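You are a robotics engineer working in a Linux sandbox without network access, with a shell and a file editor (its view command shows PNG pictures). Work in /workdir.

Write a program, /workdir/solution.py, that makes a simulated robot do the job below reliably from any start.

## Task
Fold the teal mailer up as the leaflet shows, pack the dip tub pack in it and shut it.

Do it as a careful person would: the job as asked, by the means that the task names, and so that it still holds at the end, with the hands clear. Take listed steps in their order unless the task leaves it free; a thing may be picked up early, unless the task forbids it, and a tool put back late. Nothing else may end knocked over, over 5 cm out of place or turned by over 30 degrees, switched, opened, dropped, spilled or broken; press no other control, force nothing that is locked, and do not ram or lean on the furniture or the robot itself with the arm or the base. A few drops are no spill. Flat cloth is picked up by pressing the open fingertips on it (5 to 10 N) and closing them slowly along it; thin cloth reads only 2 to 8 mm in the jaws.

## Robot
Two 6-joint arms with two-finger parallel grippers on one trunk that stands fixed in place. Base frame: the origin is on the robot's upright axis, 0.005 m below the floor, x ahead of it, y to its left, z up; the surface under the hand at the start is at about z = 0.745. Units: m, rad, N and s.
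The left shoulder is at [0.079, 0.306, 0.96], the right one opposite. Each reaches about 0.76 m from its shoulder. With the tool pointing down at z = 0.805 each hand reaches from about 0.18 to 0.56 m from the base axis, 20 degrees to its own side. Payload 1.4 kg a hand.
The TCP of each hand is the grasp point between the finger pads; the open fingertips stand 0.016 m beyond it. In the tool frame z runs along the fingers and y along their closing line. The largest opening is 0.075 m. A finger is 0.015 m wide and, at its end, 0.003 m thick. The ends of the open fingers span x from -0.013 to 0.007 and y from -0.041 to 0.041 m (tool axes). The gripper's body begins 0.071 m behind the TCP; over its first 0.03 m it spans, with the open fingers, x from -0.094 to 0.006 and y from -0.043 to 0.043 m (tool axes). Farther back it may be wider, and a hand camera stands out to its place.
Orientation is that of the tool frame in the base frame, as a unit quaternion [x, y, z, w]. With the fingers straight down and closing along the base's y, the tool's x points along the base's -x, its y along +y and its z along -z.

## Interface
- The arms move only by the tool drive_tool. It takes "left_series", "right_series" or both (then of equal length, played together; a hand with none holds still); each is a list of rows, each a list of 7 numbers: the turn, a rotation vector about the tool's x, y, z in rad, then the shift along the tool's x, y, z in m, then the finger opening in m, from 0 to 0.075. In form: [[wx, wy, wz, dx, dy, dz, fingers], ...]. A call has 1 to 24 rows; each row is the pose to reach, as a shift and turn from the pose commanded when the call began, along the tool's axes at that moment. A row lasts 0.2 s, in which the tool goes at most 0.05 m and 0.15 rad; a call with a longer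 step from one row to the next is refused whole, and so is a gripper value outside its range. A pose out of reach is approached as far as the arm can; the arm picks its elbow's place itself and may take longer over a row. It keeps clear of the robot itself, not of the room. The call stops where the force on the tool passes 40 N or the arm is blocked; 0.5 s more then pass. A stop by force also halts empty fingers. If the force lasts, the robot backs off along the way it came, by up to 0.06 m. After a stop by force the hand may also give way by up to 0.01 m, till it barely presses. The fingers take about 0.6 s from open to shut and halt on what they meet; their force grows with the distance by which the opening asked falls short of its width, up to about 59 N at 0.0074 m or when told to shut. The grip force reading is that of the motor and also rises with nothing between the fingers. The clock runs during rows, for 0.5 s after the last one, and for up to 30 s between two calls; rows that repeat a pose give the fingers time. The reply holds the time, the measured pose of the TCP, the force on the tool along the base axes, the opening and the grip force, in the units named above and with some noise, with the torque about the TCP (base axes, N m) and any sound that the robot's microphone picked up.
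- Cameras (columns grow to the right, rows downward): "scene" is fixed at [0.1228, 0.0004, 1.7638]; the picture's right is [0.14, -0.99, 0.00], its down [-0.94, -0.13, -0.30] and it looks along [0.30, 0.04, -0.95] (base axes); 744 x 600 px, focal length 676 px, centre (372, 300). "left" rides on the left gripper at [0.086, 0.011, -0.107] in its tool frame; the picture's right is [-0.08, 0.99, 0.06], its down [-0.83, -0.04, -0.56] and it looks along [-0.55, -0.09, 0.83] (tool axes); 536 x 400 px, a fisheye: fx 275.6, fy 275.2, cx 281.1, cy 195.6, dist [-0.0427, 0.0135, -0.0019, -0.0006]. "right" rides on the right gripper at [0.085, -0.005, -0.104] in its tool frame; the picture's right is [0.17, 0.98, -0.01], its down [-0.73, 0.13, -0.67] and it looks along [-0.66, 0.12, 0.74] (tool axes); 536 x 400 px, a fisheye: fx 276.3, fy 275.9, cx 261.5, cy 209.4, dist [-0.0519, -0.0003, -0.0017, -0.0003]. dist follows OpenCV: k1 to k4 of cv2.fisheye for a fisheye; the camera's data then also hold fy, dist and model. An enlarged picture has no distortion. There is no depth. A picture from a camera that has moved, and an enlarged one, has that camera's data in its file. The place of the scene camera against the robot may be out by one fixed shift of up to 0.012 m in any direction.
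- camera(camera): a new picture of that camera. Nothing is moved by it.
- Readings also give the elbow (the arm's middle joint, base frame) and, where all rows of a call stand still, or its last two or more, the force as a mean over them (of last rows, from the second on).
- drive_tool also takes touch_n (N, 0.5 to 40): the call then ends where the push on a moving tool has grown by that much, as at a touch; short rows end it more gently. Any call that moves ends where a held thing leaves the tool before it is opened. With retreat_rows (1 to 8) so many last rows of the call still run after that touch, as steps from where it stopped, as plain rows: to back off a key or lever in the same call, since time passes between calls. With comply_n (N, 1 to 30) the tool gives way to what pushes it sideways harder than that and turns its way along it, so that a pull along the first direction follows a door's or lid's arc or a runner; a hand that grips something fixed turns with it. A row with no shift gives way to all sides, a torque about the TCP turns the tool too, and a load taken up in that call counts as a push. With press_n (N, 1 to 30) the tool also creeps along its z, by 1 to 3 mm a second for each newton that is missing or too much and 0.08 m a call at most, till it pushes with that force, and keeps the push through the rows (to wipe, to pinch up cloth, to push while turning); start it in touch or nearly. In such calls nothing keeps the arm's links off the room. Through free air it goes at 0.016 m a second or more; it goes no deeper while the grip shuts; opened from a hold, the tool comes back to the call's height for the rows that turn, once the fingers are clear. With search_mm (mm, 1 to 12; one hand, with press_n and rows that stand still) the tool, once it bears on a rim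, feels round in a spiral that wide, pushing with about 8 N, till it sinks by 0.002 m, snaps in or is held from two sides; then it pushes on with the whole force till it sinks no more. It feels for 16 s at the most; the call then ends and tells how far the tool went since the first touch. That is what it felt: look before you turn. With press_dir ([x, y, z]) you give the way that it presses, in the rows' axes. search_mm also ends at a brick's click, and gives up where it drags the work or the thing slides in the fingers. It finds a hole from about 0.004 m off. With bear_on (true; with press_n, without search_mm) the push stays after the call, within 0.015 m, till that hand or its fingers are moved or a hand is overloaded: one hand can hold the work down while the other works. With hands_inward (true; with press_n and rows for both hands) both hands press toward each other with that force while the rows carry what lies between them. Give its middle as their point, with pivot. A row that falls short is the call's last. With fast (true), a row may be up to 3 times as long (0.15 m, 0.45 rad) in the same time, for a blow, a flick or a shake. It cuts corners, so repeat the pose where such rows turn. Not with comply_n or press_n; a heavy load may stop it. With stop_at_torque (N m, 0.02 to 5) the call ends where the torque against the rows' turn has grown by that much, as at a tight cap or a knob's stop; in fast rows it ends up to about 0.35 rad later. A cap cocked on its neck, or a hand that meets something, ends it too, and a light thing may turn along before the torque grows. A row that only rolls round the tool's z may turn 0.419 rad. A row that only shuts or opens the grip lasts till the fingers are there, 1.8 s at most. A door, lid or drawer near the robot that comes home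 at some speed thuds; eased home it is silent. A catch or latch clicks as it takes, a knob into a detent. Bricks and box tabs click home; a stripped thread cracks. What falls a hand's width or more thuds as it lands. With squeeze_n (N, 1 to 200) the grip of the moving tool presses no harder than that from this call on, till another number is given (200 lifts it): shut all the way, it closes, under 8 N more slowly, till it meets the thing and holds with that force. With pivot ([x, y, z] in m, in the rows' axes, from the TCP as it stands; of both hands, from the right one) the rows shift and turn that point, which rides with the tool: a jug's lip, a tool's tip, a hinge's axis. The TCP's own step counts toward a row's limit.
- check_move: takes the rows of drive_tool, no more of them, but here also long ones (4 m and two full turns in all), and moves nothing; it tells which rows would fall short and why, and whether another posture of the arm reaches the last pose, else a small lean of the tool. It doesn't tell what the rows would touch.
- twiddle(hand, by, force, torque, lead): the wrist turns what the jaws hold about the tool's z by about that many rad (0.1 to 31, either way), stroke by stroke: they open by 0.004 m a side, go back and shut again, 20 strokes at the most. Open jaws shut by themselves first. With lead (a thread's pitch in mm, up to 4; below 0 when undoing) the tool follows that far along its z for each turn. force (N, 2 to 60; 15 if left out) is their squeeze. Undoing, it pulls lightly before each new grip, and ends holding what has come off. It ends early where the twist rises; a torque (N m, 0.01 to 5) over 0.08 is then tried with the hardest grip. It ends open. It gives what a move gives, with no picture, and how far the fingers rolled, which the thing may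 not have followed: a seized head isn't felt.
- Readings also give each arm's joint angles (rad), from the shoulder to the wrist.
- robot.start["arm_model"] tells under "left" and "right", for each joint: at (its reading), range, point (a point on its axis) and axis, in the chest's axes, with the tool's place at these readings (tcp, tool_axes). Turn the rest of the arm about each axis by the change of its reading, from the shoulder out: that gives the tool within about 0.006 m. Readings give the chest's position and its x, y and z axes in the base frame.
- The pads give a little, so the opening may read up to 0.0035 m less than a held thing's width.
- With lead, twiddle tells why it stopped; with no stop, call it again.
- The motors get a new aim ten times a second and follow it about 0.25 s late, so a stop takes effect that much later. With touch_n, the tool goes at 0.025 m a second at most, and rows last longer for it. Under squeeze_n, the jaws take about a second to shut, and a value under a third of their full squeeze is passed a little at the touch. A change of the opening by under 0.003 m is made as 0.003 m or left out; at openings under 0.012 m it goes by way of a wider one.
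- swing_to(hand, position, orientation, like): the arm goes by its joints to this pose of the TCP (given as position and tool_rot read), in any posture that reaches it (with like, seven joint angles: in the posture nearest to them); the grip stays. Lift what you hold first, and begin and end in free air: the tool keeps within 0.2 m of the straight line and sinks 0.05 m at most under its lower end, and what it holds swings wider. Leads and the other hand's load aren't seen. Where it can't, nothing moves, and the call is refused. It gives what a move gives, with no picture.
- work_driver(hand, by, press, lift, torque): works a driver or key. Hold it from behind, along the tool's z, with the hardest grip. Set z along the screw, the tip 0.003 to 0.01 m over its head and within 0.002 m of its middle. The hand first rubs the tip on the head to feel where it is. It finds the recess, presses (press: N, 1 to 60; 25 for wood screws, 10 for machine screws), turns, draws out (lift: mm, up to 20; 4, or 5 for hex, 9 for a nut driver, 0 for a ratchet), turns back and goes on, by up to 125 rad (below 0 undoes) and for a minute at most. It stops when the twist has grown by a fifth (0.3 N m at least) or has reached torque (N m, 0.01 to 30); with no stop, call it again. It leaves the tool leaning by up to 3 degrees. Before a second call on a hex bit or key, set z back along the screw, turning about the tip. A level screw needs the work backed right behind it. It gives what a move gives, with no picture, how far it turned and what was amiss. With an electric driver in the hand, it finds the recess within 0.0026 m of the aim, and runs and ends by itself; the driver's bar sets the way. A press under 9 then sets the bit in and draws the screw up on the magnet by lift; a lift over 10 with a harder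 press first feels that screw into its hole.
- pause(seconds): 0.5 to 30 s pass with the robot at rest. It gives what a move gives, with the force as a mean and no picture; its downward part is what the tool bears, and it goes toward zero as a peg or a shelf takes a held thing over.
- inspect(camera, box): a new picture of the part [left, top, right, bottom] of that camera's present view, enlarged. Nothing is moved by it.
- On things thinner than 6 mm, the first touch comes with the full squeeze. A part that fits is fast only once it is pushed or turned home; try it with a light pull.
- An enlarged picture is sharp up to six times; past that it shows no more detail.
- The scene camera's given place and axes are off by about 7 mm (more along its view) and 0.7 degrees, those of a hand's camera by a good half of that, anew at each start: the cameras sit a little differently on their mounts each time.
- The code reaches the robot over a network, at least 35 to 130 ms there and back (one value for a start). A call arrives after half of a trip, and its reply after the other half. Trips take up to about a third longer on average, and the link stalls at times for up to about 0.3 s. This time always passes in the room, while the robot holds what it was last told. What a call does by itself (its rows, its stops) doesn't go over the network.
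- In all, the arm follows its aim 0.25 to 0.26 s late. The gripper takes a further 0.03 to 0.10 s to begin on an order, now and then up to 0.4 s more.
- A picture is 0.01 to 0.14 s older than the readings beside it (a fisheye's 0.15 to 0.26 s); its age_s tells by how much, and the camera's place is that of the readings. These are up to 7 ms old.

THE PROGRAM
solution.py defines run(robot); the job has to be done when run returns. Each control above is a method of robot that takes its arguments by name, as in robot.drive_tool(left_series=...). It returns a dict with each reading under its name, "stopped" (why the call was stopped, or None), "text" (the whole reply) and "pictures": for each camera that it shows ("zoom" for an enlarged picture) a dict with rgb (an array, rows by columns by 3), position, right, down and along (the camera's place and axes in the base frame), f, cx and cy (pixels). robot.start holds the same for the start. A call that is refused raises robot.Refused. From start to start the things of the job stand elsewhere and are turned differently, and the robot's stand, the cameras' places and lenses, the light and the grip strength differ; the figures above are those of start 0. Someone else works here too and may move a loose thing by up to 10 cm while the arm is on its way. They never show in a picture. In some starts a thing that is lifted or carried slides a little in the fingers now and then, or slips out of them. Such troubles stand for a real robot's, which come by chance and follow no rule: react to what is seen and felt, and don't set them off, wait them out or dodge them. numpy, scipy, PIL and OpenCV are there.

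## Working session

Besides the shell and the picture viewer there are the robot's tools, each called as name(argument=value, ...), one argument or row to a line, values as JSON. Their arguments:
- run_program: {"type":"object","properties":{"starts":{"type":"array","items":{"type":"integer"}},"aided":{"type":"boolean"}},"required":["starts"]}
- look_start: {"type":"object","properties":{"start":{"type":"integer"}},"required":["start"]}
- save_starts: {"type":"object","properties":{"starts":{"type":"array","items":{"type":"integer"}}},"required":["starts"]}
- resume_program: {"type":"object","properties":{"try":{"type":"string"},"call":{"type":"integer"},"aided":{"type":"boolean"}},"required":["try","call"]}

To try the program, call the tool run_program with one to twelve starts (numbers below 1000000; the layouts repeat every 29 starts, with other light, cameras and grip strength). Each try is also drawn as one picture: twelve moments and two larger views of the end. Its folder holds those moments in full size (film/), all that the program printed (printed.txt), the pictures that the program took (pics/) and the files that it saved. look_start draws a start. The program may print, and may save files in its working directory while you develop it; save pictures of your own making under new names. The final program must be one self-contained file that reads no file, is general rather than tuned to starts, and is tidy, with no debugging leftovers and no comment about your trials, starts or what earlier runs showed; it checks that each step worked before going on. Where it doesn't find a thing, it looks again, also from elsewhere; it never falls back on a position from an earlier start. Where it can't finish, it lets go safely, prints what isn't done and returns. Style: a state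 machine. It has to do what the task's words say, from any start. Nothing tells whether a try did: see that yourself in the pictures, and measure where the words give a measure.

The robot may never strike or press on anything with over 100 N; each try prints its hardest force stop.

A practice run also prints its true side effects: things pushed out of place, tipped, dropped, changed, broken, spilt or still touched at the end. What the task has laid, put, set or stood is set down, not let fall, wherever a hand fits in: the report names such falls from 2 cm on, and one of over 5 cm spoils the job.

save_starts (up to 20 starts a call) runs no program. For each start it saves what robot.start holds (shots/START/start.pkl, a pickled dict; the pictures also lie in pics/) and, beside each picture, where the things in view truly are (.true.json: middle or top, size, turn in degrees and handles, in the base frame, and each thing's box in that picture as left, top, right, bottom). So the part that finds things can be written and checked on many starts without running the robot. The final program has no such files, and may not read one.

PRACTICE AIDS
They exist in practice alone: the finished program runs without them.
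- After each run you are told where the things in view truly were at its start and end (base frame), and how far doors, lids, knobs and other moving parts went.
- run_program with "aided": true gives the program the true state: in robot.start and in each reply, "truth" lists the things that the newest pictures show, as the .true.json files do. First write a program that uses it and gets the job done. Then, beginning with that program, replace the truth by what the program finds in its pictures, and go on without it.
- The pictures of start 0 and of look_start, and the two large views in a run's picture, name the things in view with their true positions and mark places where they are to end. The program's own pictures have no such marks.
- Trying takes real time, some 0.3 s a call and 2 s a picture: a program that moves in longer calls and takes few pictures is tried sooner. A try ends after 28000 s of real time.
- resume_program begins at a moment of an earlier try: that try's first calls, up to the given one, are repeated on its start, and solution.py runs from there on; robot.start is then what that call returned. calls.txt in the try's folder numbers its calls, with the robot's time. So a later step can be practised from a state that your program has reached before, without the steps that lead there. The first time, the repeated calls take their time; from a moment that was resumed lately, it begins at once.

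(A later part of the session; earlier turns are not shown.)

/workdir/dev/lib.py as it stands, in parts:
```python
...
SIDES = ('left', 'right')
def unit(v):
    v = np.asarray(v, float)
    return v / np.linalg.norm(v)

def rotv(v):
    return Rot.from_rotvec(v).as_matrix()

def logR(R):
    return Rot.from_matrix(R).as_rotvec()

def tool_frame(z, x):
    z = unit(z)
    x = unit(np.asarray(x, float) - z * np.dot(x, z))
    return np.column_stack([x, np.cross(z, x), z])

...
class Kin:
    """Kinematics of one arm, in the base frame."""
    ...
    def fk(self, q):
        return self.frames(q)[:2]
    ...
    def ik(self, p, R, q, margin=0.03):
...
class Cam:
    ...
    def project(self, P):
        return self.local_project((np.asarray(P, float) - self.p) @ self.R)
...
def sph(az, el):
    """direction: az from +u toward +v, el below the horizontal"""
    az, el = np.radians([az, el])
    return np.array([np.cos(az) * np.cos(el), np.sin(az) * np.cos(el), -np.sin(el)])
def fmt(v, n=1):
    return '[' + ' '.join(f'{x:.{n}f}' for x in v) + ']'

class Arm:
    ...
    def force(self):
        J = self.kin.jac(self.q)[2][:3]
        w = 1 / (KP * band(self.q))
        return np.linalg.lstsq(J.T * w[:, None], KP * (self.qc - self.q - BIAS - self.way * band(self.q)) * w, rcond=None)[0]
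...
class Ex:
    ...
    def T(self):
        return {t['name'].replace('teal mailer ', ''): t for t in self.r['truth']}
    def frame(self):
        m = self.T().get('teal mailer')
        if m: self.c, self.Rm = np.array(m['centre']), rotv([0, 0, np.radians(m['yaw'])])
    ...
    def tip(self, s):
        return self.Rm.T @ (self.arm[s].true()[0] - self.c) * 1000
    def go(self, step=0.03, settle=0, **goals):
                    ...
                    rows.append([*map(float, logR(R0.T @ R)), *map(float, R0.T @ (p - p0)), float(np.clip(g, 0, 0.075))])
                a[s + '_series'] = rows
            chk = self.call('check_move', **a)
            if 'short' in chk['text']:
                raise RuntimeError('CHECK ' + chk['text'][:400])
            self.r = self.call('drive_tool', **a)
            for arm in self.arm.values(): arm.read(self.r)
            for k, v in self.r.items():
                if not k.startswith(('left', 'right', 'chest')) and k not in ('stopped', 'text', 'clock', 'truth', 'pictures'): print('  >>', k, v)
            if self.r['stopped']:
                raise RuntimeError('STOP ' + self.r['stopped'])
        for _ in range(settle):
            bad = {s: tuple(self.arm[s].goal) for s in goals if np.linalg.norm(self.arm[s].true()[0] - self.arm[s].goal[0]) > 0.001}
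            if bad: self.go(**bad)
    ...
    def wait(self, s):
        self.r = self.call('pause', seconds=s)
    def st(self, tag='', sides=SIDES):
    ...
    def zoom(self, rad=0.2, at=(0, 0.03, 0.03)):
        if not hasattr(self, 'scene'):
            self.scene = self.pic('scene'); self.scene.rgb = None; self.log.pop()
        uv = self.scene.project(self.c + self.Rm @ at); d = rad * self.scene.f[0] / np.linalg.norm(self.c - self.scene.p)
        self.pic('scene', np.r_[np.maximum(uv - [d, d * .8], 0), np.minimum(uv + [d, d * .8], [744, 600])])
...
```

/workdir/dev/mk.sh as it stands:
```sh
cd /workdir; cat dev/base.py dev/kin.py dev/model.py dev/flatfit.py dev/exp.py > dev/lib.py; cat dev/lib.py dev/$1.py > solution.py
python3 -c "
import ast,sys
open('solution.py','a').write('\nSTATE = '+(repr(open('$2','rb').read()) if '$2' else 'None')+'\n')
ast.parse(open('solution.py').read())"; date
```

```bash
cd /workdir
cat > dev/e8.py <<'EOF'
def main(b, a, w, H):
    P = b.P
    end = a+2*H+2
    xr=[0,-1,0]
    b.go(step=.006,right=[P([130,0,40],sph(180,35),xr,30)]); b.st('',['right'])
    b.go(step=.01,right=[P([230,0,70],sph(180,25),xr,30),P([240,0,15],g=0)]); b.st('out',['right'])
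    b.frame()
    def A(ang, r, el=25):
        t=np.radians(ang); return P([a+r*np.cos(t)+3*np.sin(t),0,r*np.sin(t)-3*np.cos(t)],sph(180,el),xr,0)
    b.go(step=.01,right=[P([225,0,8]),A(8,100),A(20,80),A(35,55)]); b.st('in',['right'])
    for top in (60,90,105,120,135,150,165,180):
        now=int(max(35,b.T()['right outer wall']['now']-15))
        b.go(step=0.008,right=[A(ang,45,max(25,ang-100)) for ang in list(range(now,top,15))+[top]]); b.st(f'a{top}',['right'])
        lo=int(top*.35-5)
        b.go(step=0.012,right=[A(x,45,max(25,x-100)) for x in list(range(top-15,max(lo,35),-15))+[max(lo,35)]]+([A(lo-5,90)] if lo<35 else [])); b.st('rel',[])
    b.wait(20); b.st('wait',[]); b.zoom()
EOF
sh dev/mk.sh e8 runs/024_start1/mark_under.pkl; grep -n "" runs/024_start1/calls.txt | sed -n '28,36p' | cut -c1-100
```

```text
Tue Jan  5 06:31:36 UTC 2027
28:28 31.6 s check_move
29:29 33.4 s drive_tool
30:30 33.4 s inspect
31:31 33.5 s check_move
32:32 36.5 s drive_tool
33:33 36.5 s check_move
34:34 38.3 s drive_tool
35:35 38.3 s check_move
36:36 40.9 s drive_tool
```

resume_program(
  try="024_start1",
  call=32,
  aided=true,
)

```text
start 1: the program ran to its end; ended at 120 s after 41 calls; force stops 0; side effects: tub mailer is still touched; picture: runs/025_start1/film.png
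truly, at the start (base frame, m): teal mailer middle [0.304, 0.076, 0.737], turned -93.0 degrees; dip tub pack middle [0.604, -0.197, 0.756], turned 151.0 degrees; teal mailer inside top [0.308, 0.076, 0.738], turned -93.0 degrees; teal mailer left outer wall middle [0.311, 0.199, 0.737], turned to -0.0 degrees (shut 90.0, open 0.0); teal mailer left front ear middle [0.234, 0.195, 0.737], turned to -0.0 degrees (shut 90.0, open 0.0); teal mailer left wall top middle [0.313, 0.229, 0.737], turned to 0.0 degrees (shut 90.0, open 0.0); teal mailer left back ear middle [0.387, 0.187, 0.737], turned to 0.0 degrees (shut 90.0, open 0.0); teal mailer left inner wall middle [0.314, 0.259, 0.737], turned to 0.0 degrees (shut 90.0, open 0.0); teal mailer front wall middle [0.227, 0.08, 0.737], turned to -0.0 degrees (shut 90.0, open 0.0); teal mailer back wall middle [0.382, 0.072, 0.737], turned to -0.0 degrees (shut 90.0, open 0.0); teal mailer left lid wing middle [0.465, 0.171, 0.737], turned to 0.0 degrees (shut 90.0, open 0.0); teal mailer lid middle [0.459, 0.068, 0.737], turned to -0.0 degrees (shut 90.0, open 0.0); teal mailer right outer wall middle [0.298, -0.047, 0.737], turned to -0.0 degrees (shut 90.0, open 0.0); teal mailer right front ear middle [0.221, -0.035, 0.737], turned to -0.0 degrees (shut 90.0, open 0.0); teal mailer right back ear middle [0.375, -0.043, 0.737], turned to 0.0 degrees (shut 90.0, open 0.0); teal mailer right wall top middle [0.296, -0.077, 0.737], turned to 0.0 degrees (shut 90.0, open 0.0)
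truly, at the end (base frame, m): teal mailer middle [0.364, 0.02, 0.737], turned -83.0 degrees; dip tub pack middle [0.604, -0.197, 0.756], turned 151.0 degrees; teal mailer inside top [0.367, 0.021, 0.738], turned -83.0 degrees; teal mailer left outer wall middle [0.348, 0.143, 0.737], turned to 0.5 degrees (shut 90.0, open 0.0); teal mailer right wall top middle [0.377, -0.083, 0.794], turned to 1.2 degrees (shut 90.0, open 0.0); teal mailer right outer wall middle [0.376, -0.078, 0.764], turned to 82.0 degrees (shut 90.0, open 0.0); teal mailer right inner wall middle [0.377, -0.085, 0.824], turned to 1.3 degrees (shut 90.0, open 0.0); teal mailer left wall top middle [0.344, 0.173, 0.737], turned to -0.0 degrees (shut 90.0, open 0.0); teal mailer left front ear middle [0.272, 0.125, 0.737], turned to 0.4 degrees (shut 90.0, open 0.0); teal mailer right front ear middle [0.302, -0.103, 0.737], turned to 0.0 degrees (shut 90.0, open 0.0); teal mailer left back ear middle [0.425, 0.144, 0.737], turned to 0.4 degrees (shut 90.0, open 0.0); teal mailer left inner wall middle [0.34, 0.202, 0.738], turned to -0.0 degrees (shut 90.0, open 0.0); teal mailer right back ear middle [0.455, -0.084, 0.737], turned to 0.0 degrees (shut 90.0, open 0.0); teal mailer front wall middle [0.286, 0.01, 0.737], turned to 0.0 degrees (shut 90.0, open 0.0); teal mailer back wall middle [0.441, 0.031, 0.737], turned to -0.0 degrees (shut 90.0, open 0.0); teal mailer left lid wing middle [0.504, 0.144, 0.737], turned to 0.3 degrees (shut 90.0, open 0.0)
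truly, parts that move: teal mailer left outer wall turns from 90 (shut) to 0 (open) degrees: -0 at the start, -0 to 0.5 on the way, 0.5 at the end; teal mailer left front ear turns from 90 (shut) to 0 (open) degrees: -0 at the start, -0 to 0.4 on the way, 0.4 at the end; teal mailer left wall top turns from 90 (shut) to 0 (open) degrees: 0 at the start, 0 to 0 on the way, -0 at the end; teal mailer left back ear turns from 90 (shut) to 0 (open) degrees: 0 at the start, 0 to 0.4 on the way, 0.4 at the end; teal mailer left inner wall turns from 90 (shut) to 0 (open) degrees: 0 at the start, 0 to 0 on the way, -0 at the end; teal mailer front wall turns from 90 (shut) to 0 (open) degrees: -0 at the start, -0 to -0 on the way, 0 at the end; teal mailer back wall turns from 90 (shut) to 0 (open) degrees: -0 at the start, -0 to -0 on the way, -0 at the end; teal mailer left lid wing turns from 90 (shut) to 0 (open) degrees: 0 at the start, 0 to 0.3 on the way, 0.3 at the end
 t=38 r[135.0 0.7 34.6] e[5 1 -5] F[-2.1 0.3 0.6] m[-4 6 0]-85/0 Ri=4.3 Ro=24 Rt=6.0
out t=42 r[239.8 -0.8 13.4] e[-0 -1 -2] F[-0.2 -0.1 -0.1] m[-4 6 0]-85/0 Lbe=0.4 Lfe=0.4 Lw=0.3 Lo=0.4 Ri=0.8 Ro=6.1 Rt=0.5
in t=46 r[146.0 -1.2 25.5] e[3 -1 -4] F[-1.6 0.5 0.5] m[-3 4 0]-83/0 Lbe=0.4 Lfe=0.4 Lw=0.3 Lo=0.4 Ri=8.0 Ro=26 Rt=8.9
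a60 t=48 r[125.2 -0.7 32.8] e[4 -1 -5] F[-2.7 0.9 0.1] m[-3 4 1]-83/0 Lbe=0.4 Lfe=0.4 Lw=0.3 Lo=0.4 Ri=1.3 Ro=46 Rt=1.3
rel t=50 m[-3 4 0]-83/0 Lbe=0.4 Lfe=0.4 Lw=0.3 Lo=0.5 Ri=1.4 Ro=19 Rt=1.3
a90 t=54 r[102.2 1.7 41.5] e[3 2 -3] F[-1.7 -0.0 0.1] m[-3 4 0]-83/0 Lbe=0.4 Lfe=0.4 Lw=0.3 Lo=0.5 Ri=1.3 Ro=79 Rt=1.3
rel t=56 m[-3 4 0]-83/0 Lbe=0.4 Lfe=0.4 Lw=0.3 Lo=0.5 Ri=1.3 Ro=37 Rt=1.3
a105 t=60 r[90.0 0.3 43.1] e[3 0 -1] F[-1.8 0.2 -0.3] m[-3 4 0]-83/0 Lbe=0.4 Lfe=0.4 Lw=0.3 Lo=0.5 Ri=1.3 Ro=96 Rt=1.3
rel t=62 m[-3 4 0]-83/0 Lbe=0.4 Lfe=0.4 Lw=0.3 Lo=0.5 Ri=1.3 Ro=46 Rt=1.3
a120 t=67 r[76.7 0.9 41.4] e[1 1 1] F[-1.0 0.6 -0.2] m[-3 4 0]-83/0 Lbe=0.4 Lfe=0.4 Lw=0.3 Lo=0.5 Ri=1.3 Ro=113 Rt=1.3
rel t=69 m[-3 4 0]-83/0 Lbe=0.4 Lfe=0.4 Lw=0.3 Lo=0.5 Ri=1.3 Ro=55 Rt=1.3
a135 t=73 r[66.8 -0.3 36.0] e[0 -0 2] F[-1.6 0.6 -1.5] m[-3 4 0]-83/0 Lbe=0.4 Lfe=0.4 Lw=0.3 Lo=0.5 Ri=1.3 Ro=128 Rt=1.3
rel t=75 m[-3 4 0]-83/0 Lbe=0.4 Lfe=0.4 Lw=0.3 Lo=0.5 Ri=1.3 Ro=64 Rt=1.3
a150 t=79 r[58.0 -1.0 31.0] e[-1 -1 6] F[-1.7 0.3 -3.0] m[-3 4 0]-83/0 Lbe=0.4 Lfe=0.4 Lw=0.3 Lo=0.5 Ri=1.3 Ro=139 Rt=1.3
rel t=82 m[-3 4 0]-83/0 Lbe=0.4 Lfe=0.4 Lw=0.3 Lo=0.5 Ri=1.3 Ro=73 Rt=1.3
a165 t=87 r[56.3 -2.4 28.1] e[3 -2 14] F[-5.0 0.5 -10.1] m[-3 4 0]-83/0 Lbe=0.4 Lfe=0.4 Lw=0.3 Lo=0.5 Ri=1.3 Ro=141 Rt=1.3
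rel t=90 m[-3 4 0]-83/0 Lbe=0.4 Lfe=0.4 Lw=0.3 Lo=0.5 Ri=1.3 Ro=79 Rt=1.2
a180 t=95 r[55.7 -1.1 28.1] e[5 -1 25] F[-4.1 0.4 -12.5] m[-3 4 0]-83/0 Lbe=0.4 Lfe=0.4 Lw=0.3 Lo=0.5 Ri=1.3 Ro=142 Rt=1.2
rel t=99 m[-3 4 0]-83/0 Lbe=0.4 Lfe=0.4 Lw=0.3 Lo=0.5 Ri=1.3 Ro=82 Rt=1.2
wait t=120 m[-2 5 0]-83/0 Lbe=0.4 Lfe=0.4 Lw=0.3 Lo=0.5 Ri=1.3 Ro=82 Rt=1.2
```

```bash
cd /workdir && cat > dev/e8.py <<'EOF'
def main(b, a, w, H):
    P = b.P
    end = a+2*H+2
    xr=[0,-1,0]
    b.go(step=.006,right=[P([130,0,40],sph(180,35),xr,30)])
    b.go(step=.01,right=[P([230,0,70],sph(180,25),xr,30),P([240,0,15],g=0)])
    b.frame()
    def A(ang, r, el=25):
        t=np.radians(ang); return P([a+r*np.cos(t)+3*np.sin(t),0,r*np.sin(t)-3*np.cos(t)],sph(180,el),xr,0)
    b.go(step=.01,right=[P([225,0,8]),A(8,100),A(20,80),A(35,55)])
    def st(t): print(t,b.T()['right outer wall']['now'],fmt(b.Rm.T@b.arm['right'].force()),end=' | ')
    for top,hold in ((100,0),(100,0),(100,0),(100,0),(100,3),(100,10),(100,30),(100,30),(145,0),(145,30),(180,0),(180,30)):
        now=int(max(35,b.T()['right outer wall']['now']-15))
        b.go(step=0.008,right=[A(ang,45,max(25,ang-100)) for ang in list(range(now,top,15))+[top]]); st(f'a{top} hold {hold}')
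        if hold: b.wait(hold); st('held')
        lo=int(top*.35-5)
        b.go(step=0.012,right=[A(x,45,max(25,x-100)) for x in list(range(top-15,max(lo,35),-15))+[max(lo,35)]]); st('rel'); print()
    b.wait(30); st('wait')
EOF
sh dev/mk.sh e8 runs/024_start1/mark_under.pkl
```

```text
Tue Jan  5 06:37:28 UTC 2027
```

resume_program(
  try="024_start1",
  call=32,
  aided=true,
)

```text
start 1: the program ran to its end; ended at 281 s after 61 calls; force stops 0; side effects: tub mailer is still touched; picture: runs/026_start1/film.png
truly, at the start (base frame, m): teal mailer middle [0.304, 0.076, 0.737], turned -93.0 degrees; dip tub pack middle [0.604, -0.197, 0.756], turned 151.0 degrees; teal mailer inside top [0.308, 0.076, 0.738], turned -93.0 degrees; teal mailer left outer wall middle [0.311, 0.199, 0.737], turned to -0.0 degrees (shut 90.0, open 0.0); teal mailer left front ear middle [0.234, 0.195, 0.737], turned to -0.0 degrees (shut 90.0, open 0.0); teal mailer left wall top middle [0.313, 0.229, 0.737], turned to 0.0 degrees (shut 90.0, open 0.0); teal mailer left back ear middle [0.387, 0.187, 0.737], turned to 0.0 degrees (shut 90.0, open 0.0); teal mailer left inner wall middle [0.314, 0.259, 0.737], turned to 0.0 degrees (shut 90.0, open 0.0); teal mailer front wall middle [0.227, 0.08, 0.737], turned to -0.0 degrees (shut 90.0, open 0.0); teal mailer back wall middle [0.382, 0.072, 0.737], turned to -0.0 degrees (shut 90.0, open 0.0); teal mailer left lid wing middle [0.465, 0.171, 0.737], turned to 0.0 degrees (shut 90.0, open 0.0); teal mailer lid middle [0.459, 0.068, 0.737], turned to -0.0 degrees (shut 90.0, open 0.0); teal mailer right outer wall middle [0.298, -0.047, 0.737], turned to -0.0 degrees (shut 90.0, open 0.0); teal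 mailer right front ear middle [0.221, -0.035, 0.737], turned to -0.0 degrees (shut 90.0, open 0.0); teal mailer right back ear middle [0.375, -0.043, 0.737], turned to 0.0 degrees (shut 90.0, open 0.0); teal mailer right wall top middle [0.296, -0.077, 0.737], turned to 0.0 degrees (shut 90.0, open 0.0)
truly, at the end (base frame, m): teal mailer middle [0.361, 0.018, 0.737], turned -84.0 degrees; dip tub pack middle [0.604, -0.197, 0.756], turned 151.0 degrees; teal mailer inside top [0.365, 0.019, 0.738], turned -84.0 degrees; teal mailer left outer wall middle [0.349, 0.141, 0.737], turned to 0.3 degrees (shut 90.0, open 0.0); teal mailer right wall top middle [0.371, -0.083, 0.794], turned to 1.2 degrees (shut 90.0, open 0.0); teal mailer right outer wall middle [0.371, -0.08, 0.764], turned to 84.1 degrees (shut 90.0, open 0.0); teal mailer right inner wall middle [0.371, -0.085, 0.824], turned to 1.2 degrees (shut 90.0, open 0.0); teal mailer left wall top middle [0.346, 0.171, 0.737], turned to -0.0 degrees (shut 90.0, open 0.0); teal mailer left front ear middle [0.273, 0.125, 0.737], turned to 0.3 degrees (shut 90.0, open 0.0); teal mailer right front ear middle [0.296, -0.104, 0.737], turned to 0.0 degrees (shut 90.0, open 0.0); teal mailer left back ear middle [0.426, 0.14, 0.737], turned to 0.3 degrees (shut 90.0, open 0.0); teal mailer right back ear middle [0.449, -0.089, 0.737], turned to 0.0 degrees (shut 90.0, open 0.0); teal mailer left inner wall middle [0.343, 0.201, 0.737], turned to -0.0 degrees (shut 90.0, open 0.0); teal mailer front wall middle [0.284, 0.011, 0.737], turned to 0.0 degrees (shut 90.0, open 0.0); teal mailer back wall middle [0.439, 0.026, 0.737], turned to -0.0 degrees (shut 90.0, open 0.0); teal mailer left lid wing middle [0.505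, 0.137, 0.737], turned to 0.3 degrees (shut 90.0, open 0.0)
truly, parts that move: teal mailer left outer wall turns from 90 (shut) to 0 (open) degrees: -0 at the start, -0 to 0.4 on the way, 0.3 at the end; teal mailer left front ear turns from 90 (shut) to 0 (open) degrees: -0 at the start, -0 to 0.3 on the way, 0.3 at the end; teal mailer left wall top turns from 90 (shut) to 0 (open) degrees: 0 at the start, 0 to 0 on the way, -0 at the end; teal mailer left back ear turns from 90 (shut) to 0 (open) degrees: 0 at the start, 0 to 0.3 on the way, 0.3 at the end; teal mailer left inner wall turns from 90 (shut) to 0 (open) degrees: 0 at the start, 0 to 0 on the way, -0 at the end; teal mailer front wall turns from 90 (shut) to 0 (open) degrees: -0 at the start, -0 to -0 on the way, 0 at the end; teal mailer back wall turns from 90 (shut) to 0 (open) degrees: -0 at the start, -0 to -0 on the way, -0 at the end; teal mailer left lid wing turns from 90 (shut) to 0 (open) degrees: 0 at the start, 0 to 0.3 on the way, 0.3 at the end
a100 hold 0 93.3 [-1.7 0.0 -0.4] | rel 44.2 [0.1 0.6 0.6] | 
a100 hold 0 93.0 [-1.5 -0.2 -0.3] | rel 46.7 [-0.1 0.1 0.5] | 
a100 hold 0 93.3 [-1.6 -0.1 -0.3] | rel 48.4 [0.2 0.5 0.6] | 
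a100 hold 0 93.8 [-1.5 -0.2 -0.4] | rel 49.7 [0.4 0.2 0.6] | 
a100 hold 3 93.4 [-2.0 0.4 -0.4] | held 93.5 [-2.0 0.4 -0.4] | rel 52.2 [0.1 0.7 0.6] | 
a100 hold 10 93.8 [-1.6 0.6 -0.1] | held 93.8 [-1.6 0.6 -0.1] | rel 53.3 [-0.5 0.0 0.2] | 
a100 hold 30 94.8 [-0.5 -0.3 0.0] | held 95.0 [-0.5 -0.3 0.0] | rel 54.0 [0.2 0.6 0.7] | 
a100 hold 30 94.0 [-1.2 0.1 -0.1] | held 94.1 [-1.2 0.1 -0.1] | rel 54.0 [0.4 -0.5 0.5] | 
a145 hold 0 138.4 [-0.6 0.1 -2.0] | rel 71.1 [-0.3 0.1 0.2] | 
a145 hold 30 138.0 [-1.1 0.4 -2.1] | held 138.0 [-1.1 0.4 -2.1] | rel 81.6 [0.2 0.2 0.7] | 
a180 hold 0 141.7 [-4.1 0.5 -12.6] | rel 83.1 [0.7 -0.7 0.5] | 
a180 hold 30 141.7 [-4.3 0.4 -13.0] | held 141.6 [-4.3 0.4 -13.0] | rel 84.1 [0.4 -0.2 0.6] | 
wait 84.1 [0.4 -0.2 0.6] |
```

```bash
cd /workdir
cat > dev/ortho.py <<'EOF'
import sys,json,glob; sys.path.insert(0,'dev')
from lib import *
tiles=[]
for n in range(29):
    s=pickle.load(open(f'shots/{n}/start.pkl','rb')); cam=Cam(s['pictures']['scene'])
    r=0.0045
    xs=np.arange(0.95,0.05,-r); ys=np.arange(0.62,-0.58,-r)
    G=np.stack(np.meshgrid(xs,ys,indexing='ij')+(np.full((len(xs),len(ys)),0.74),),-1) if isinstance(np.meshgrid(xs,ys),tuple) else None
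    uv=cam.project(G).astype(np.float32)
    im=cv2.remap(cv2.GaussianBlur(cam.rgb,(0,0),0.8),uv[...,0],uv[...,1],cv2.INTER_LINEAR)
    px=lambda x,y:(int((0.62-y)/r),int((0.95-x)/r))
    cv2.drawMarker(im,px(0.38,0),(255,255,0),0,10)
    for y in (-.3,.3): cv2.circle(im,px(.06,y),int(.5/r),(255,128,0),1)
    cv2.putText(im,str(n),(3,16),0,0.55,(255,255,0),2)
    tiles.append(im)
tiles.append(tiles[0]*0)
cv2.imwrite('view/a.jpg',np.vstack([np.hstack(tiles[i:i+6]) for i in range(0,30,6)])[...,::-1])
EOF
python3 dev/ortho.py
```

```text
(no output)
```

View /workdir/view/a.jpg

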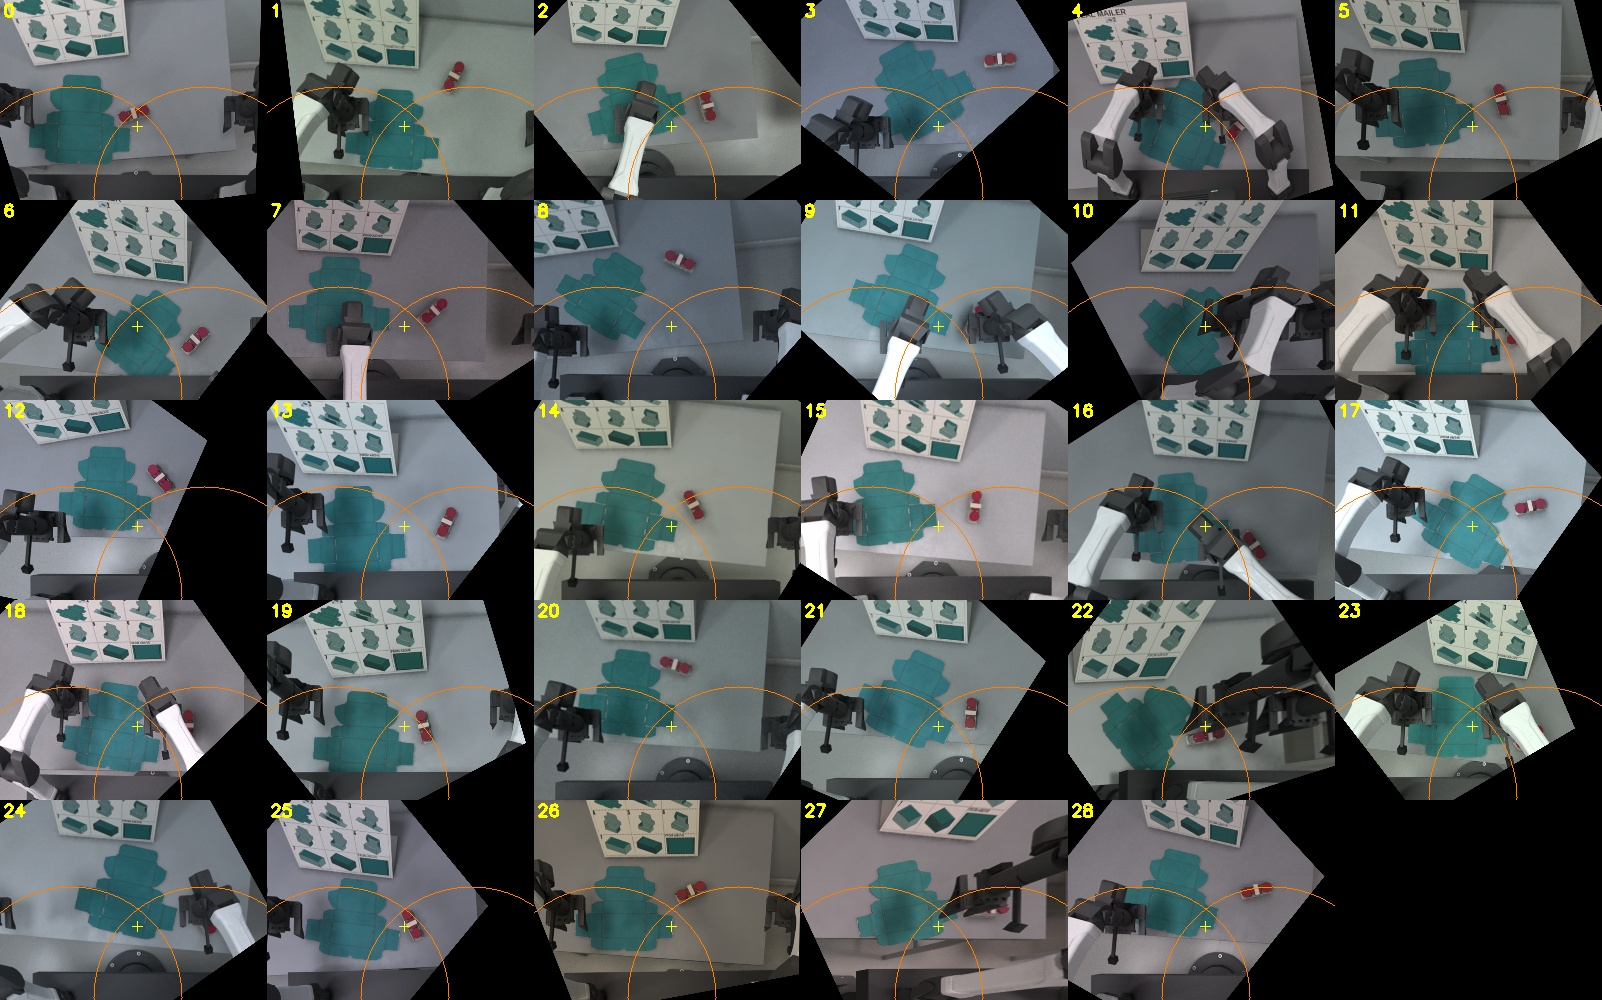

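```bash
cd /workdir
cat > dev/t1.py <<'EOF'
import sys; sys.path.insert(0,'dev')
from lib import *
tiles=[]
for n in (0,1,3,8,10,27):
    s=pickle.load(open(f'shots/{n}/start.pkl','rb'))
    for side in SIDES:
        cam=Cam(s['pictures'][side]); p=np.array(s[side+'_position']); R=Rot.from_quat(s[side+'_tool_rot']).as_matrix()
        k=Kin(s,side); p2,R2=k.fk(np.array(s[side+'_joint angles'])[Kin.USED])
        if n<3: print(R.T@(cam.p-p),p2-p,logR(R2@R.T),s[side+'_grip_width'],cam.rgb.shape,s[side+'_joint angles'],s[side+'_position'])
        im=cv2.resize(cam.rgb,None,fx=2,fy=2,interpolation=cv2.INTER_CUBIC)
        for sg in (-1,1):
            uv=cam.project(p+np.array([[.006,sg*.0375,-.03],[.006,sg*.0375,.016],[-.006,sg*.0375,.016],[-.06,sg*.0375,-.034]])@R.T)
            for q in uv: cv2.circle(im,tuple(int(x) for x in (q+.5)*2),2,(255,255,0),-1)
        tiles.append(im[160:520,300:800])
cv2.imwrite('view/a.jpg',cv2.resize(np.vstack([np.hstack(tiles[i:i+4]) for i in range(0,12,4)]),None,fx=.75,fy=.75,interpolation=cv2.INTER_AREA)[...,::-1])
EOF
python3 dev/t1.py
```

```text
[ 0.0857  0.0106 -0.1066] [-0.      0.0001 -0.0003] [ 0.0008  0.0009 -0.0021] 0.0751 (400, 536, 3) [-0.279, 0.161, 0.0, 1.543, 1.438, 1.58, -0.295] [0.3165, 0.3885, 1.0075]
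[ 0.0854 -0.0046 -0.1035] [ 0.0002  0.0002 -0.0004] [ 0.0012 -0.0018  0.001 ] 0.0751 (400, 536, 3) [-0.152, 0.141, 0.0, 1.791, 1.225, 1.578, -0.145] [0.3159, -0.3468, 0.9516]
[ 0.0846  0.0087 -0.1037] [ 0.0003 -0.0001 -0.0002] [-0.001   0.0003  0.0019] 0.075 (400, 536, 3) [0.463, 0.152, 0.0, 1.562, 1.431, 1.559, 0.461] [0.2924, 0.16, 1.0056]
[ 0.0829 -0.0065 -0.1064] [0.0002 0.0002 0.0002] [-0.0007 -0.0019 -0.0003] 0.075 (400, 536, 3) [-0.56, 0.089, 0.0, 1.649, 1.403, 1.583, -0.552] [0.2647, -0.4582, 1.0011]
```

View /workdir/view/a.jpg

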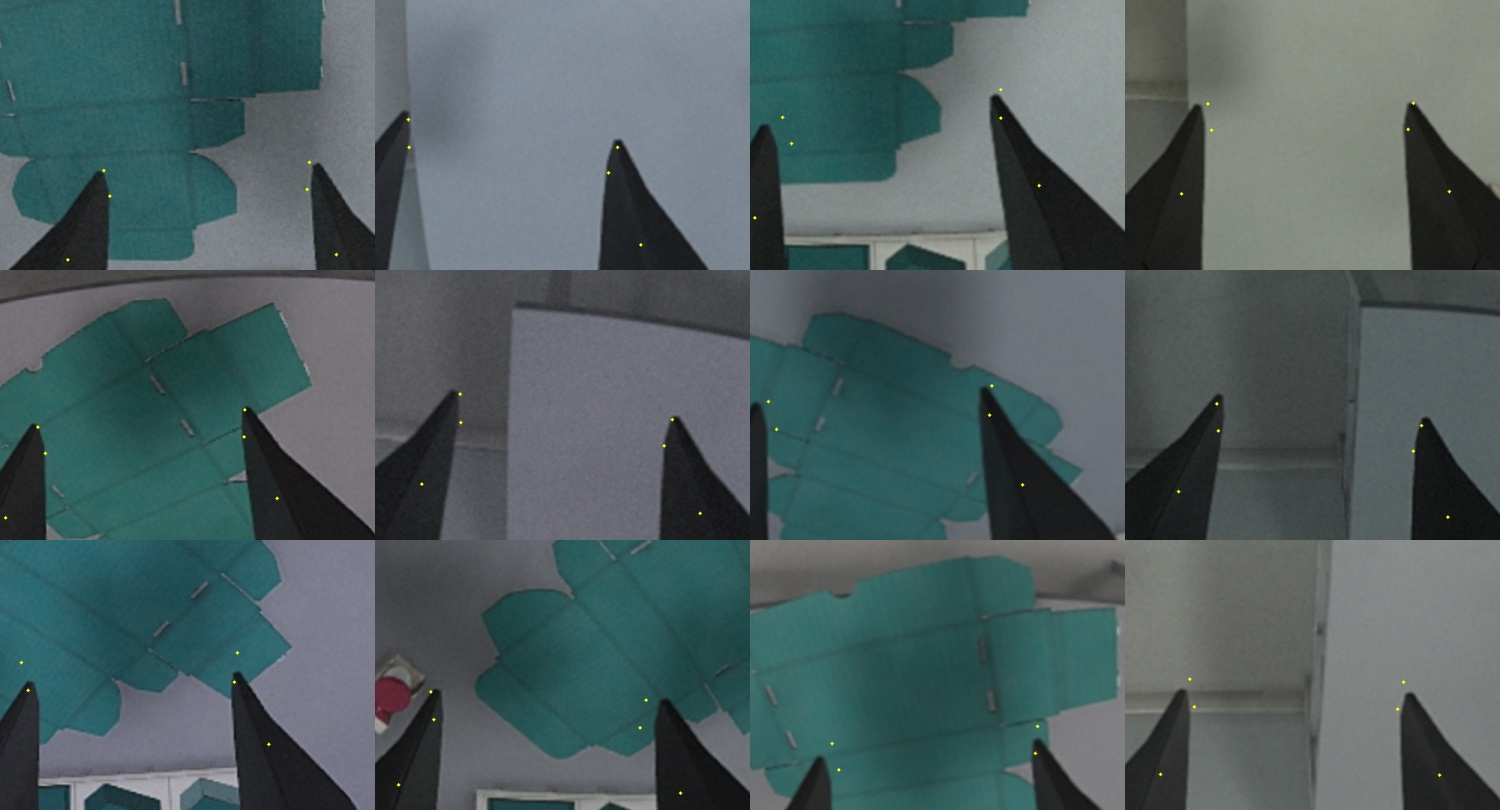

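```bash
cd /workdir && cat > dev/t1.py <<'EOF'
import sys; sys.path.insert(0,'dev')
from lib import *
APEX=np.array([.006,.0015,.0155])
def find_tip(cam, tip, root):
    """Pixel of the end of the dark finger that runs from root to about tip."""
    along = unit(tip - root); across = np.array([-along[1], along[0]])
    s, t = np.mgrid[-45:30:0.25, -40:40:0.25]
    grid = (tip + s[..., None] * along + t[..., None] * across).astype(np.float32)
    im = cv2.remap(cv2.GaussianBlur(cam.rgb[..., 1].astype(np.float32), (0, 0), 0.6), grid[..., 0], grid[..., 1], cv2.INTER_CUBIC)
    dark = np.percentile(im[:40], 10)
    level = dark + 0.35 * (np.percentile(im[-100:], 20) - dark)
    for _ in range(2):
        lab = cv2.connectedComponents((im < level).astype(np.uint8))[1]
        mask = lab == np.bincount(lab[:40].ravel(), minlength=2)[1:].argmax() + 1
        end = mask & (s > s[mask].max() - 2.5)
        near = (np.hypot(s - s[end].mean(), t - t[end].mean()) < 6) & ~mask
        level = dark + 0.45 * (np.median(im[near]) - dark)
    return grid[end].mean(0), end.sum() / 16
out=[]
for n in range(29):
    s=pickle.load(open(f'shots/{n}/start.pkl','rb'))
    for side in SIDES:
        cam=Cam(s['pictures'][side]); p=np.array(s[side+'_position']); R=Rot.from_quat(s[side+'_tool_rot']).as_matrix()
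        X=np.array([APEX*[1,sg,1]+[0,sg*.0375,0] for sg in (-1,1)])
        f=[find_tip(cam,cam.project(p+R@x),cam.project(p+R@(x+[-.004,.002*np.sign(x[1]),-.012]))) for x in X]
        uv=np.array([a for a,_ in f])
        r=least_squares(lambda d:(cam.project(p+(X+d)@R.T)-uv).ravel(),np.zeros(3))
        out.append([n,*r.x*1000,np.abs(r.fun).max(),f[0][1],f[1][1]])
out=np.array(out); ok=(out[:,5:].max(1)<16)&(out[:,4]<2)
print(out[~ok].round(1)); print(ok.sum(),out[ok].mean(0).round(2),out[ok].std(0).round(2)); print(out[2:4].round(1))
EOF
python3 dev/t1.py; ls runs/00[7-9]* runs/01[0-2]* | head -60 | tr '\n' ' '
```

```text
[[18.   2.3  2.   0.4  7.7  8.1 12.2]
 [24.   2.8  5.1  5.6 17.3 56.1 12.3]]
56 [13.75 -1.22  0.15  0.08  0.3  11.61 11.89] [8.39 3.63 2.46 3.8  0.22 1.08 0.86]
[[ 1.  -0.7 -4.5 -2.8  0.1 12.8 11.8]
 [ 1.  -0.9 -2.4  0.1  0.4 11.2 11.2]]
runs/007_start1: calls.txt film film.png log.pkl pics printed.txt solution.py  runs/008_start1: calls.txt film film.png pics printed.txt solution.py  runs/008_start34: calls.txt film film.png pics printed.txt solution.py  runs/009_start1: calls.txt film film.png log.pkl pics printed.txt solution.py  runs/010_start1: calls.txt film film.png log.pkl pics printed.txt solution.py  runs/011_start1: calls.txt film film.png log.pkl pics printed.txt solution.py  runs/012_start1: calls.txt film film.png log.pkl pics printed.txt solution.py 
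```

```bash
cd /workdir && cat > dev/e9.py <<'EOF'
HULL = np.array([[.006,.04,.016],[.006,-.04,.016],[-.094,.06,-.044],[-.094,-.06,-.044],[.105,.02,-.1],[.105,-.02,-.1],[.105,0,-.135],[-.08,.05,-.2],[-.08,-.05,-.2],[0,.066,-.07],[0,-.066,-.07]])
def run(robot):
    r = robot.start; rng = np.random.default_rng(1)
    T = {t['name']: t for t in r['truth']}; c = np.array(T['teal mailer']['centre'])
    kin = {s: Kin(r, s) for s in SIDES}
    Q = lambda r, s: np.array(r[s + '_joint angles'])[Kin.USED]
    qc = {s: Q(r, s) for s in SIDES}
    def move(s, q1):
        k = kin[s]; q0 = qc[s]
        n = int(np.ceil(max(np.abs(q1 - q0)[:3].sum() / .07, np.abs(q1 - q0).sum() / .14))) + 1
        path = [q0 + (q1 - q0) * t for t in np.arange(1, n + 1) / n] + [q1]
        def rows(qs):
            p0, R0 = k.fk(qc[s]); return {s + '_series': [[*map(float, logR(R0.T @ R)), *map(float, R0.T @ (p - p0)), .075] for p, R in map(k.fk, qs)]}
        if 'short' in robot.check_move(**rows(path[::-1][::int(np.ceil(len(path)/24))][::-1]))['text']: return None
        for i in range(0, len(path), 24):
            r = robot.drive_tool(**rows(path[i:i + 24])); qc[s] = path[i:i + 24][-1]
            assert not r['stopped'], r['stopped']
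        return r
    park = {s: kin[s].ik(np.array([.15, g * .55, .99]), tool_frame([0, 0, -1], [-.5, -g, 0]), qc[s])[0] for s, g in zip(SIDES, (1, -1))}
    for s in SIDES: move(s, park[s])
    log = []
    scene = robot.camera(camera='scene')['pictures']['scene']
    for s, g in zip(SIDES, (1, -1)):
        n = 0
        for _ in range(20000):
            az, el = np.radians([rng.uniform(-10, 110), rng.uniform(25, 90)])
            z = np.array([np.cos(az) * np.cos(el), -g * np.sin(az) * np.cos(el), -np.sin(el)])
            R = tool_frame(z, [-1, 0, 0]) @ rotv([0, 0, rng.uniform(-1.7, 1.7)])
            p = np.array([rng.uniform(.27, .5), rng.uniform(-.15, .15) + .05 * g + .5 * c[1], c[2] + rng.uniform(.07, .12)])
            camp = p + R @ [.085, 0, -.105]
            if unit(c - camp) @ (R @ unit([-.6, 0, .8])) < .8: continue
            q, e = kin[s].ik(p, R, np.array([.6, .8, 1.3, .8, 1.57, 0]), .1)
            if e > 1e-3: continue
            pts = np.vstack([a + HULL @ B.T for a, B in (kin[s].fk(qc[s] + (q - qc[s]) * t) for t in np.linspace(.1, 1, 8))])
            if pts[:, 2].min() < c[2] + .06 or pts[:, 0].max() > c[0] + .27: continue
            r = move(s, q)
            if r is None: continue
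            pic = robot.camera(camera=s)['pictures'][s]
            log.append(dict(side=s, pic=pic, r={k: v for k, v in r.items() if k not in ('pictures', 'text', 'truth')}))
            n += 1
            if n == 16: break
        move(s, qc[s] - [0, .3, 0, 0, 0, 0]); move(s, park[s])
    pickle.dump(dict(start=robot.start, scene=scene, log=log), open('log.pkl', 'wb'))
EOF
sh dev/mk.sh e9
```

```text
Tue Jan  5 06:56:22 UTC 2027
```

run_program(
  starts=[1,24,11],
  aided=true,
)

```text
start 1: the program ran to its end; ended at 193 s after 122 calls; force stops 0; side effects: none; picture: runs/027_start1/film.png
truly, at the start (base frame, m): teal mailer middle [0.304, 0.076, 0.737], turned -93.0 degrees; dip tub pack middle [0.604, -0.197, 0.756], turned 151.0 degrees; teal mailer inside top [0.308, 0.076, 0.738], turned -93.0 degrees; teal mailer left outer wall middle [0.311, 0.199, 0.737], turned to -0.0 degrees (shut 90.0, open 0.0); teal mailer left front ear middle [0.234, 0.195, 0.737], turned to -0.0 degrees (shut 90.0, open 0.0); teal mailer left wall top middle [0.313, 0.229, 0.737], turned to 0.0 degrees (shut 90.0, open 0.0); teal mailer left back ear middle [0.387, 0.187, 0.737], turned to 0.0 degrees (shut 90.0, open 0.0); teal mailer left inner wall middle [0.314, 0.259, 0.737], turned to 0.0 degrees (shut 90.0, open 0.0); teal mailer front wall middle [0.227, 0.08, 0.737], turned to -0.0 degrees (shut 90.0, open 0.0); teal mailer back wall middle [0.382, 0.072, 0.737], turned to -0.0 degrees (shut 90.0, open 0.0); teal mailer left lid wing middle [0.465, 0.171, 0.737], turned to 0.0 degrees (shut 90.0, open 0.0); teal mailer lid middle [0.459, 0.068, 0.737], turned to -0.0 degrees (shut 90.0, open 0.0); teal mailer right outer wall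 middle [0.298, -0.047, 0.737], turned to -0.0 degrees (shut 90.0, open 0.0); teal mailer right front ear middle [0.221, -0.035, 0.737], turned to -0.0 degrees (shut 90.0, open 0.0); teal mailer right back ear middle [0.375, -0.043, 0.737], turned to 0.0 degrees (shut 90.0, open 0.0); teal mailer right wall top middle [0.296, -0.077, 0.737], turned to 0.0 degrees (shut 90.0, open 0.0)
truly, at the end (base frame, m): teal mailer middle [0.304, 0.076, 0.737], turned -93.0 degrees; dip tub pack middle [0.604, -0.197, 0.756], turned 151.0 degrees; teal mailer inside top [0.308, 0.076, 0.738], turned -93.0 degrees; teal mailer left inner wall middle [0.314, 0.259, 0.737], turned to 0.0 degrees (shut 90.0, open 0.0); teal mailer left wall top middle [0.313, 0.229, 0.737], turned to 0.0 degrees (shut 90.0, open 0.0); teal mailer left front ear middle [0.234, 0.195, 0.737], turned to -0.0 degrees (shut 90.0, open 0.0)
truly, parts that move: teal mailer left outer wall turns from 90 (shut) to 0 (open) degrees: -0 at the start, -0 to -0 on the way, -0 at the end; teal mailer left front ear turns from 90 (shut) to 0 (open) degrees: -0 at the start, -0 to -0 on the way, -0 at the end; teal mailer left wall top turns from 90 (shut) to 0 (open) degrees: 0 at the start, 0 to 0 on the way, 0 at the end; teal mailer left back ear turns from 90 (shut) to 0 (open) degrees: 0 at the start, 0 to 0 on the way, 0 at the end; teal mailer left inner wall turns from 90 (shut) to 0 (open) degrees: 0 at the start, 0 to 0 on the way, 0 at the end; teal mailer front wall turns from 90 (shut) to 0 (open) degrees: -0 at the start, -0 to -0 on the way, -0 at the end; teal mailer back wall turns from 90 (shut) to 0 (open) degrees: -0 at the start, -0 to -0 on the way, -0 at the end; teal mailer left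 lid wing turns from 90 (shut) to 0 (open) degrees: 0 at the start, 0 to 0 on the way, 0 at the end

start 24: the program ran to its end; ended at 243 s after 130 calls; force stops 0; side effects: none; picture: runs/027_start24/film.png
truly, at the start (base frame, m): teal mailer middle [0.44, 0.063, 0.739], turned -103.0 degrees; dip tub pack middle [0.388, -0.281, 0.758], turned 33.0 degrees; teal mailer inside top [0.445, 0.062, 0.74], turned -103.0 degrees; teal mailer right inner wall middle [0.397, -0.129, 0.739], turned to 0.0 degrees (shut 90.0, open 0.0); teal mailer right wall top middle [0.404, -0.098, 0.739], turned to 0.0 degrees (shut 90.0, open 0.0); teal mailer right outer wall middle [0.411, -0.066, 0.739], turned to -0.0 degrees (shut 90.0, open 0.0); teal mailer right front ear middle [0.329, -0.04, 0.739], turned to -0.0 degrees (shut 90.0, open 0.0); teal mailer right back ear middle [0.496, -0.078, 0.739], turned to 0.0 degrees (shut 90.0, open 0.0); teal mailer right lid wing middle [0.584, -0.085, 0.739], turned to 0.0 degrees (shut 90.0, open 0.0); teal mailer front wall middle [0.356, 0.082, 0.739], turned to 0.0 degrees (shut 90.0, open 0.0); teal mailer back wall middle [0.525, 0.044, 0.739], turned to -0.0 degrees (shut 90.0, open 0.0); teal mailer left inner wall middle [0.484, 0.255, 0.739], turned to 0.0 degrees (shut 90.0, open 0.0); teal mailer left front ear middle [0.385, 0.204, 0.739], turned to -0.0 degrees (shut 90.0, open 0.0); teal mailer left wall top middle [0.477, 0.224, 0.739], turned to 0.0 degrees (shut 90.0, open 0.0); teal mailer lid middle [0.608, 0.025, 0.739], turned to -0.0 degrees (shut 90.0, open 0.0); teal mailer left outer wall middle [0.47, 0.193, 0.739], turned to -0.0 degrees (shut 90.0, open 0.0)
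truly, at the end (base frame, m): teal mailer middle [0.44, 0.063, 0.739], turned -103.0 degrees; dip tub pack middle [0.388, -0.281, 0.758], turned 33.0 degrees; teal mailer inside top [0.445, 0.062, 0.74], turned -103.0 degrees
truly, parts that move: teal mailer right inner wall turns from 90 (shut) to 0 (open) degrees: 0 at the start, 0 to 0 on the way, 0 at the end; teal mailer right wall top turns from 90 (shut) to 0 (open) degrees: 0 at the start, 0 to 0 on the way, 0 at the end; teal mailer right outer wall turns from 90 (shut) to 0 (open) degrees: -0 at the start, -0 to -0 on the way, -0 at the end; teal mailer right front ear turns from 90 (shut) to 0 (open) degrees: -0 at the start, -0 to -0 on the way, -0 at the end; teal mailer right back ear turns from 90 (shut) to 0 (open) degrees: 0 at the start, 0 to 0 on the way, 0 at the end; teal mailer right lid wing turns from 90 (shut) to 0 (open) degrees: 0 at the start, 0 to 0 on the way, 0 at the end; teal mailer front wall turns from 90 (shut) to 0 (open) degrees: 0 at the start, 0 to 0 on the way, 0 at the end; teal mailer back wall turns from 90 (shut) to 0 (open) degrees: -0 at the start, -0 to -0 on the way, -0 at the end

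start 11: the program ran to its end; ended at 202 s after 124 calls; force stops 0; side effects: none; picture: runs/027_start11/film.png
truly, at the start (base frame, m): teal mailer middle [0.269, 0.107, 0.732], turned -89.0 degrees; dip tub pack middle [0.363, -0.185, 0.751], turned 174.0 degrees; teal mailer inside top [0.273, 0.107, 0.734], turned -89.0 degrees; teal mailer right inner wall middle [0.274, -0.097, 0.732], turned to 0.0 degrees (shut 90.0, open 0.0); teal mailer right wall top middle [0.273, -0.062, 0.732], turned to 0.0 degrees (shut 90.0, open 0.0); teal mailer right outer wall middle [0.272, -0.027, 0.732], turned to -0.0 degrees (shut 90.0, open 0.0); teal mailer right back ear middle [0.358, -0.013, 0.732], turned to 0.0 degrees (shut 90.0, open 0.0); teal mailer back wall middle [0.356, 0.109, 0.732], turned to -0.0 degrees (shut 90.0, open 0.0); teal mailer left back ear middle [0.351, 0.232, 0.732], turned to 0.0 degrees (shut 90.0, open 0.0); teal mailer left outer wall middle [0.265, 0.241, 0.732], turned to -0.0 degrees (shut 90.0, open 0.0); teal mailer right front ear middle [0.186, -0.017, 0.732], turned to -0.0 degrees (shut 90.0, open 0.0); teal mailer front wall middle [0.181, 0.105, 0.732], turned to -0.0 degrees (shut 90.0, open 0.0); teal mailer right lid wing middle [0.445, -0.002, 0.732], turned to 0.0 degrees (shut 90.0, open 0.0); teal mailer left wall top middle [0.264, 0.276, 0.732], turned to 0.0 degrees (shut 90.0, open 0.0); teal mailer lid middle [0.442, 0.111, 0.732], turned to -0.0 degrees (shut 90.0, open 0.0); teal mailer left front ear middle [0.18, 0.227, 0.732], turned to -0.0 degrees (shut 90.0, open 0.0)
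truly, at the end (base frame, m): teal mailer middle [0.269, 0.107, 0.732], turned -89.0 degrees; dip tub pack middle [0.363, -0.185, 0.751], turned 174.0 degrees; teal mailer inside top [0.273, 0.107, 0.734], turned -89.0 degrees; teal mailer left inner wall middle [0.263, 0.311, 0.732], turned to 0.0 degrees (shut 90.0, open 0.0); teal mailer left wall top middle [0.264, 0.276, 0.732], turned to 0.0 degrees (shut 90.0, open 0.0); teal mailer left front ear middle [0.18, 0.227, 0.732], turned to -0.0 degrees (shut 90.0, open 0.0); teal mailer left outer wall middle [0.265, 0.241, 0.732], turned to -0.0 degrees (shut 90.0, open 0.0); teal mailer left back ear middle [0.351, 0.232, 0.732], turned to 0.0 degrees (shut 90.0, open 0.0)
truly, parts that move: teal mailer right inner wall turns from 90 (shut) to 0 (open) degrees: 0 at the start, 0 to 0 on the way, 0 at the end; teal mailer right wall top turns from 90 (shut) to 0 (open) degrees: 0 at the start, 0 to 0 on the way, 0 at the end; teal mailer right outer wall turns from 90 (shut) to 0 (open) degrees: -0 at the start, -0 to -0 on the way, -0 at the end; teal mailer right back ear turns from 90 (shut) to 0 (open) degrees: 0 at the start, 0 to 0 on the way, 0 at the end; teal mailer back wall turns from 90 (shut) to 0 (open) degrees: -0 at the start, -0 to -0 on the way, -0 at the end; teal mailer left back ear turns from 90 (shut) to 0 (open) degrees: 0 at the start, 0 to 0 on the way, 0 at the end; teal mailer left outer wall turns from 90 (shut) to 0 (open) degrees: -0 at the start, -0 to -0 on the way, -0 at the end; teal mailer right front ear turns from 90 (shut) to 0 (open) degrees: -0 at the start, -0 to -0 on the way, -0 at the end
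```

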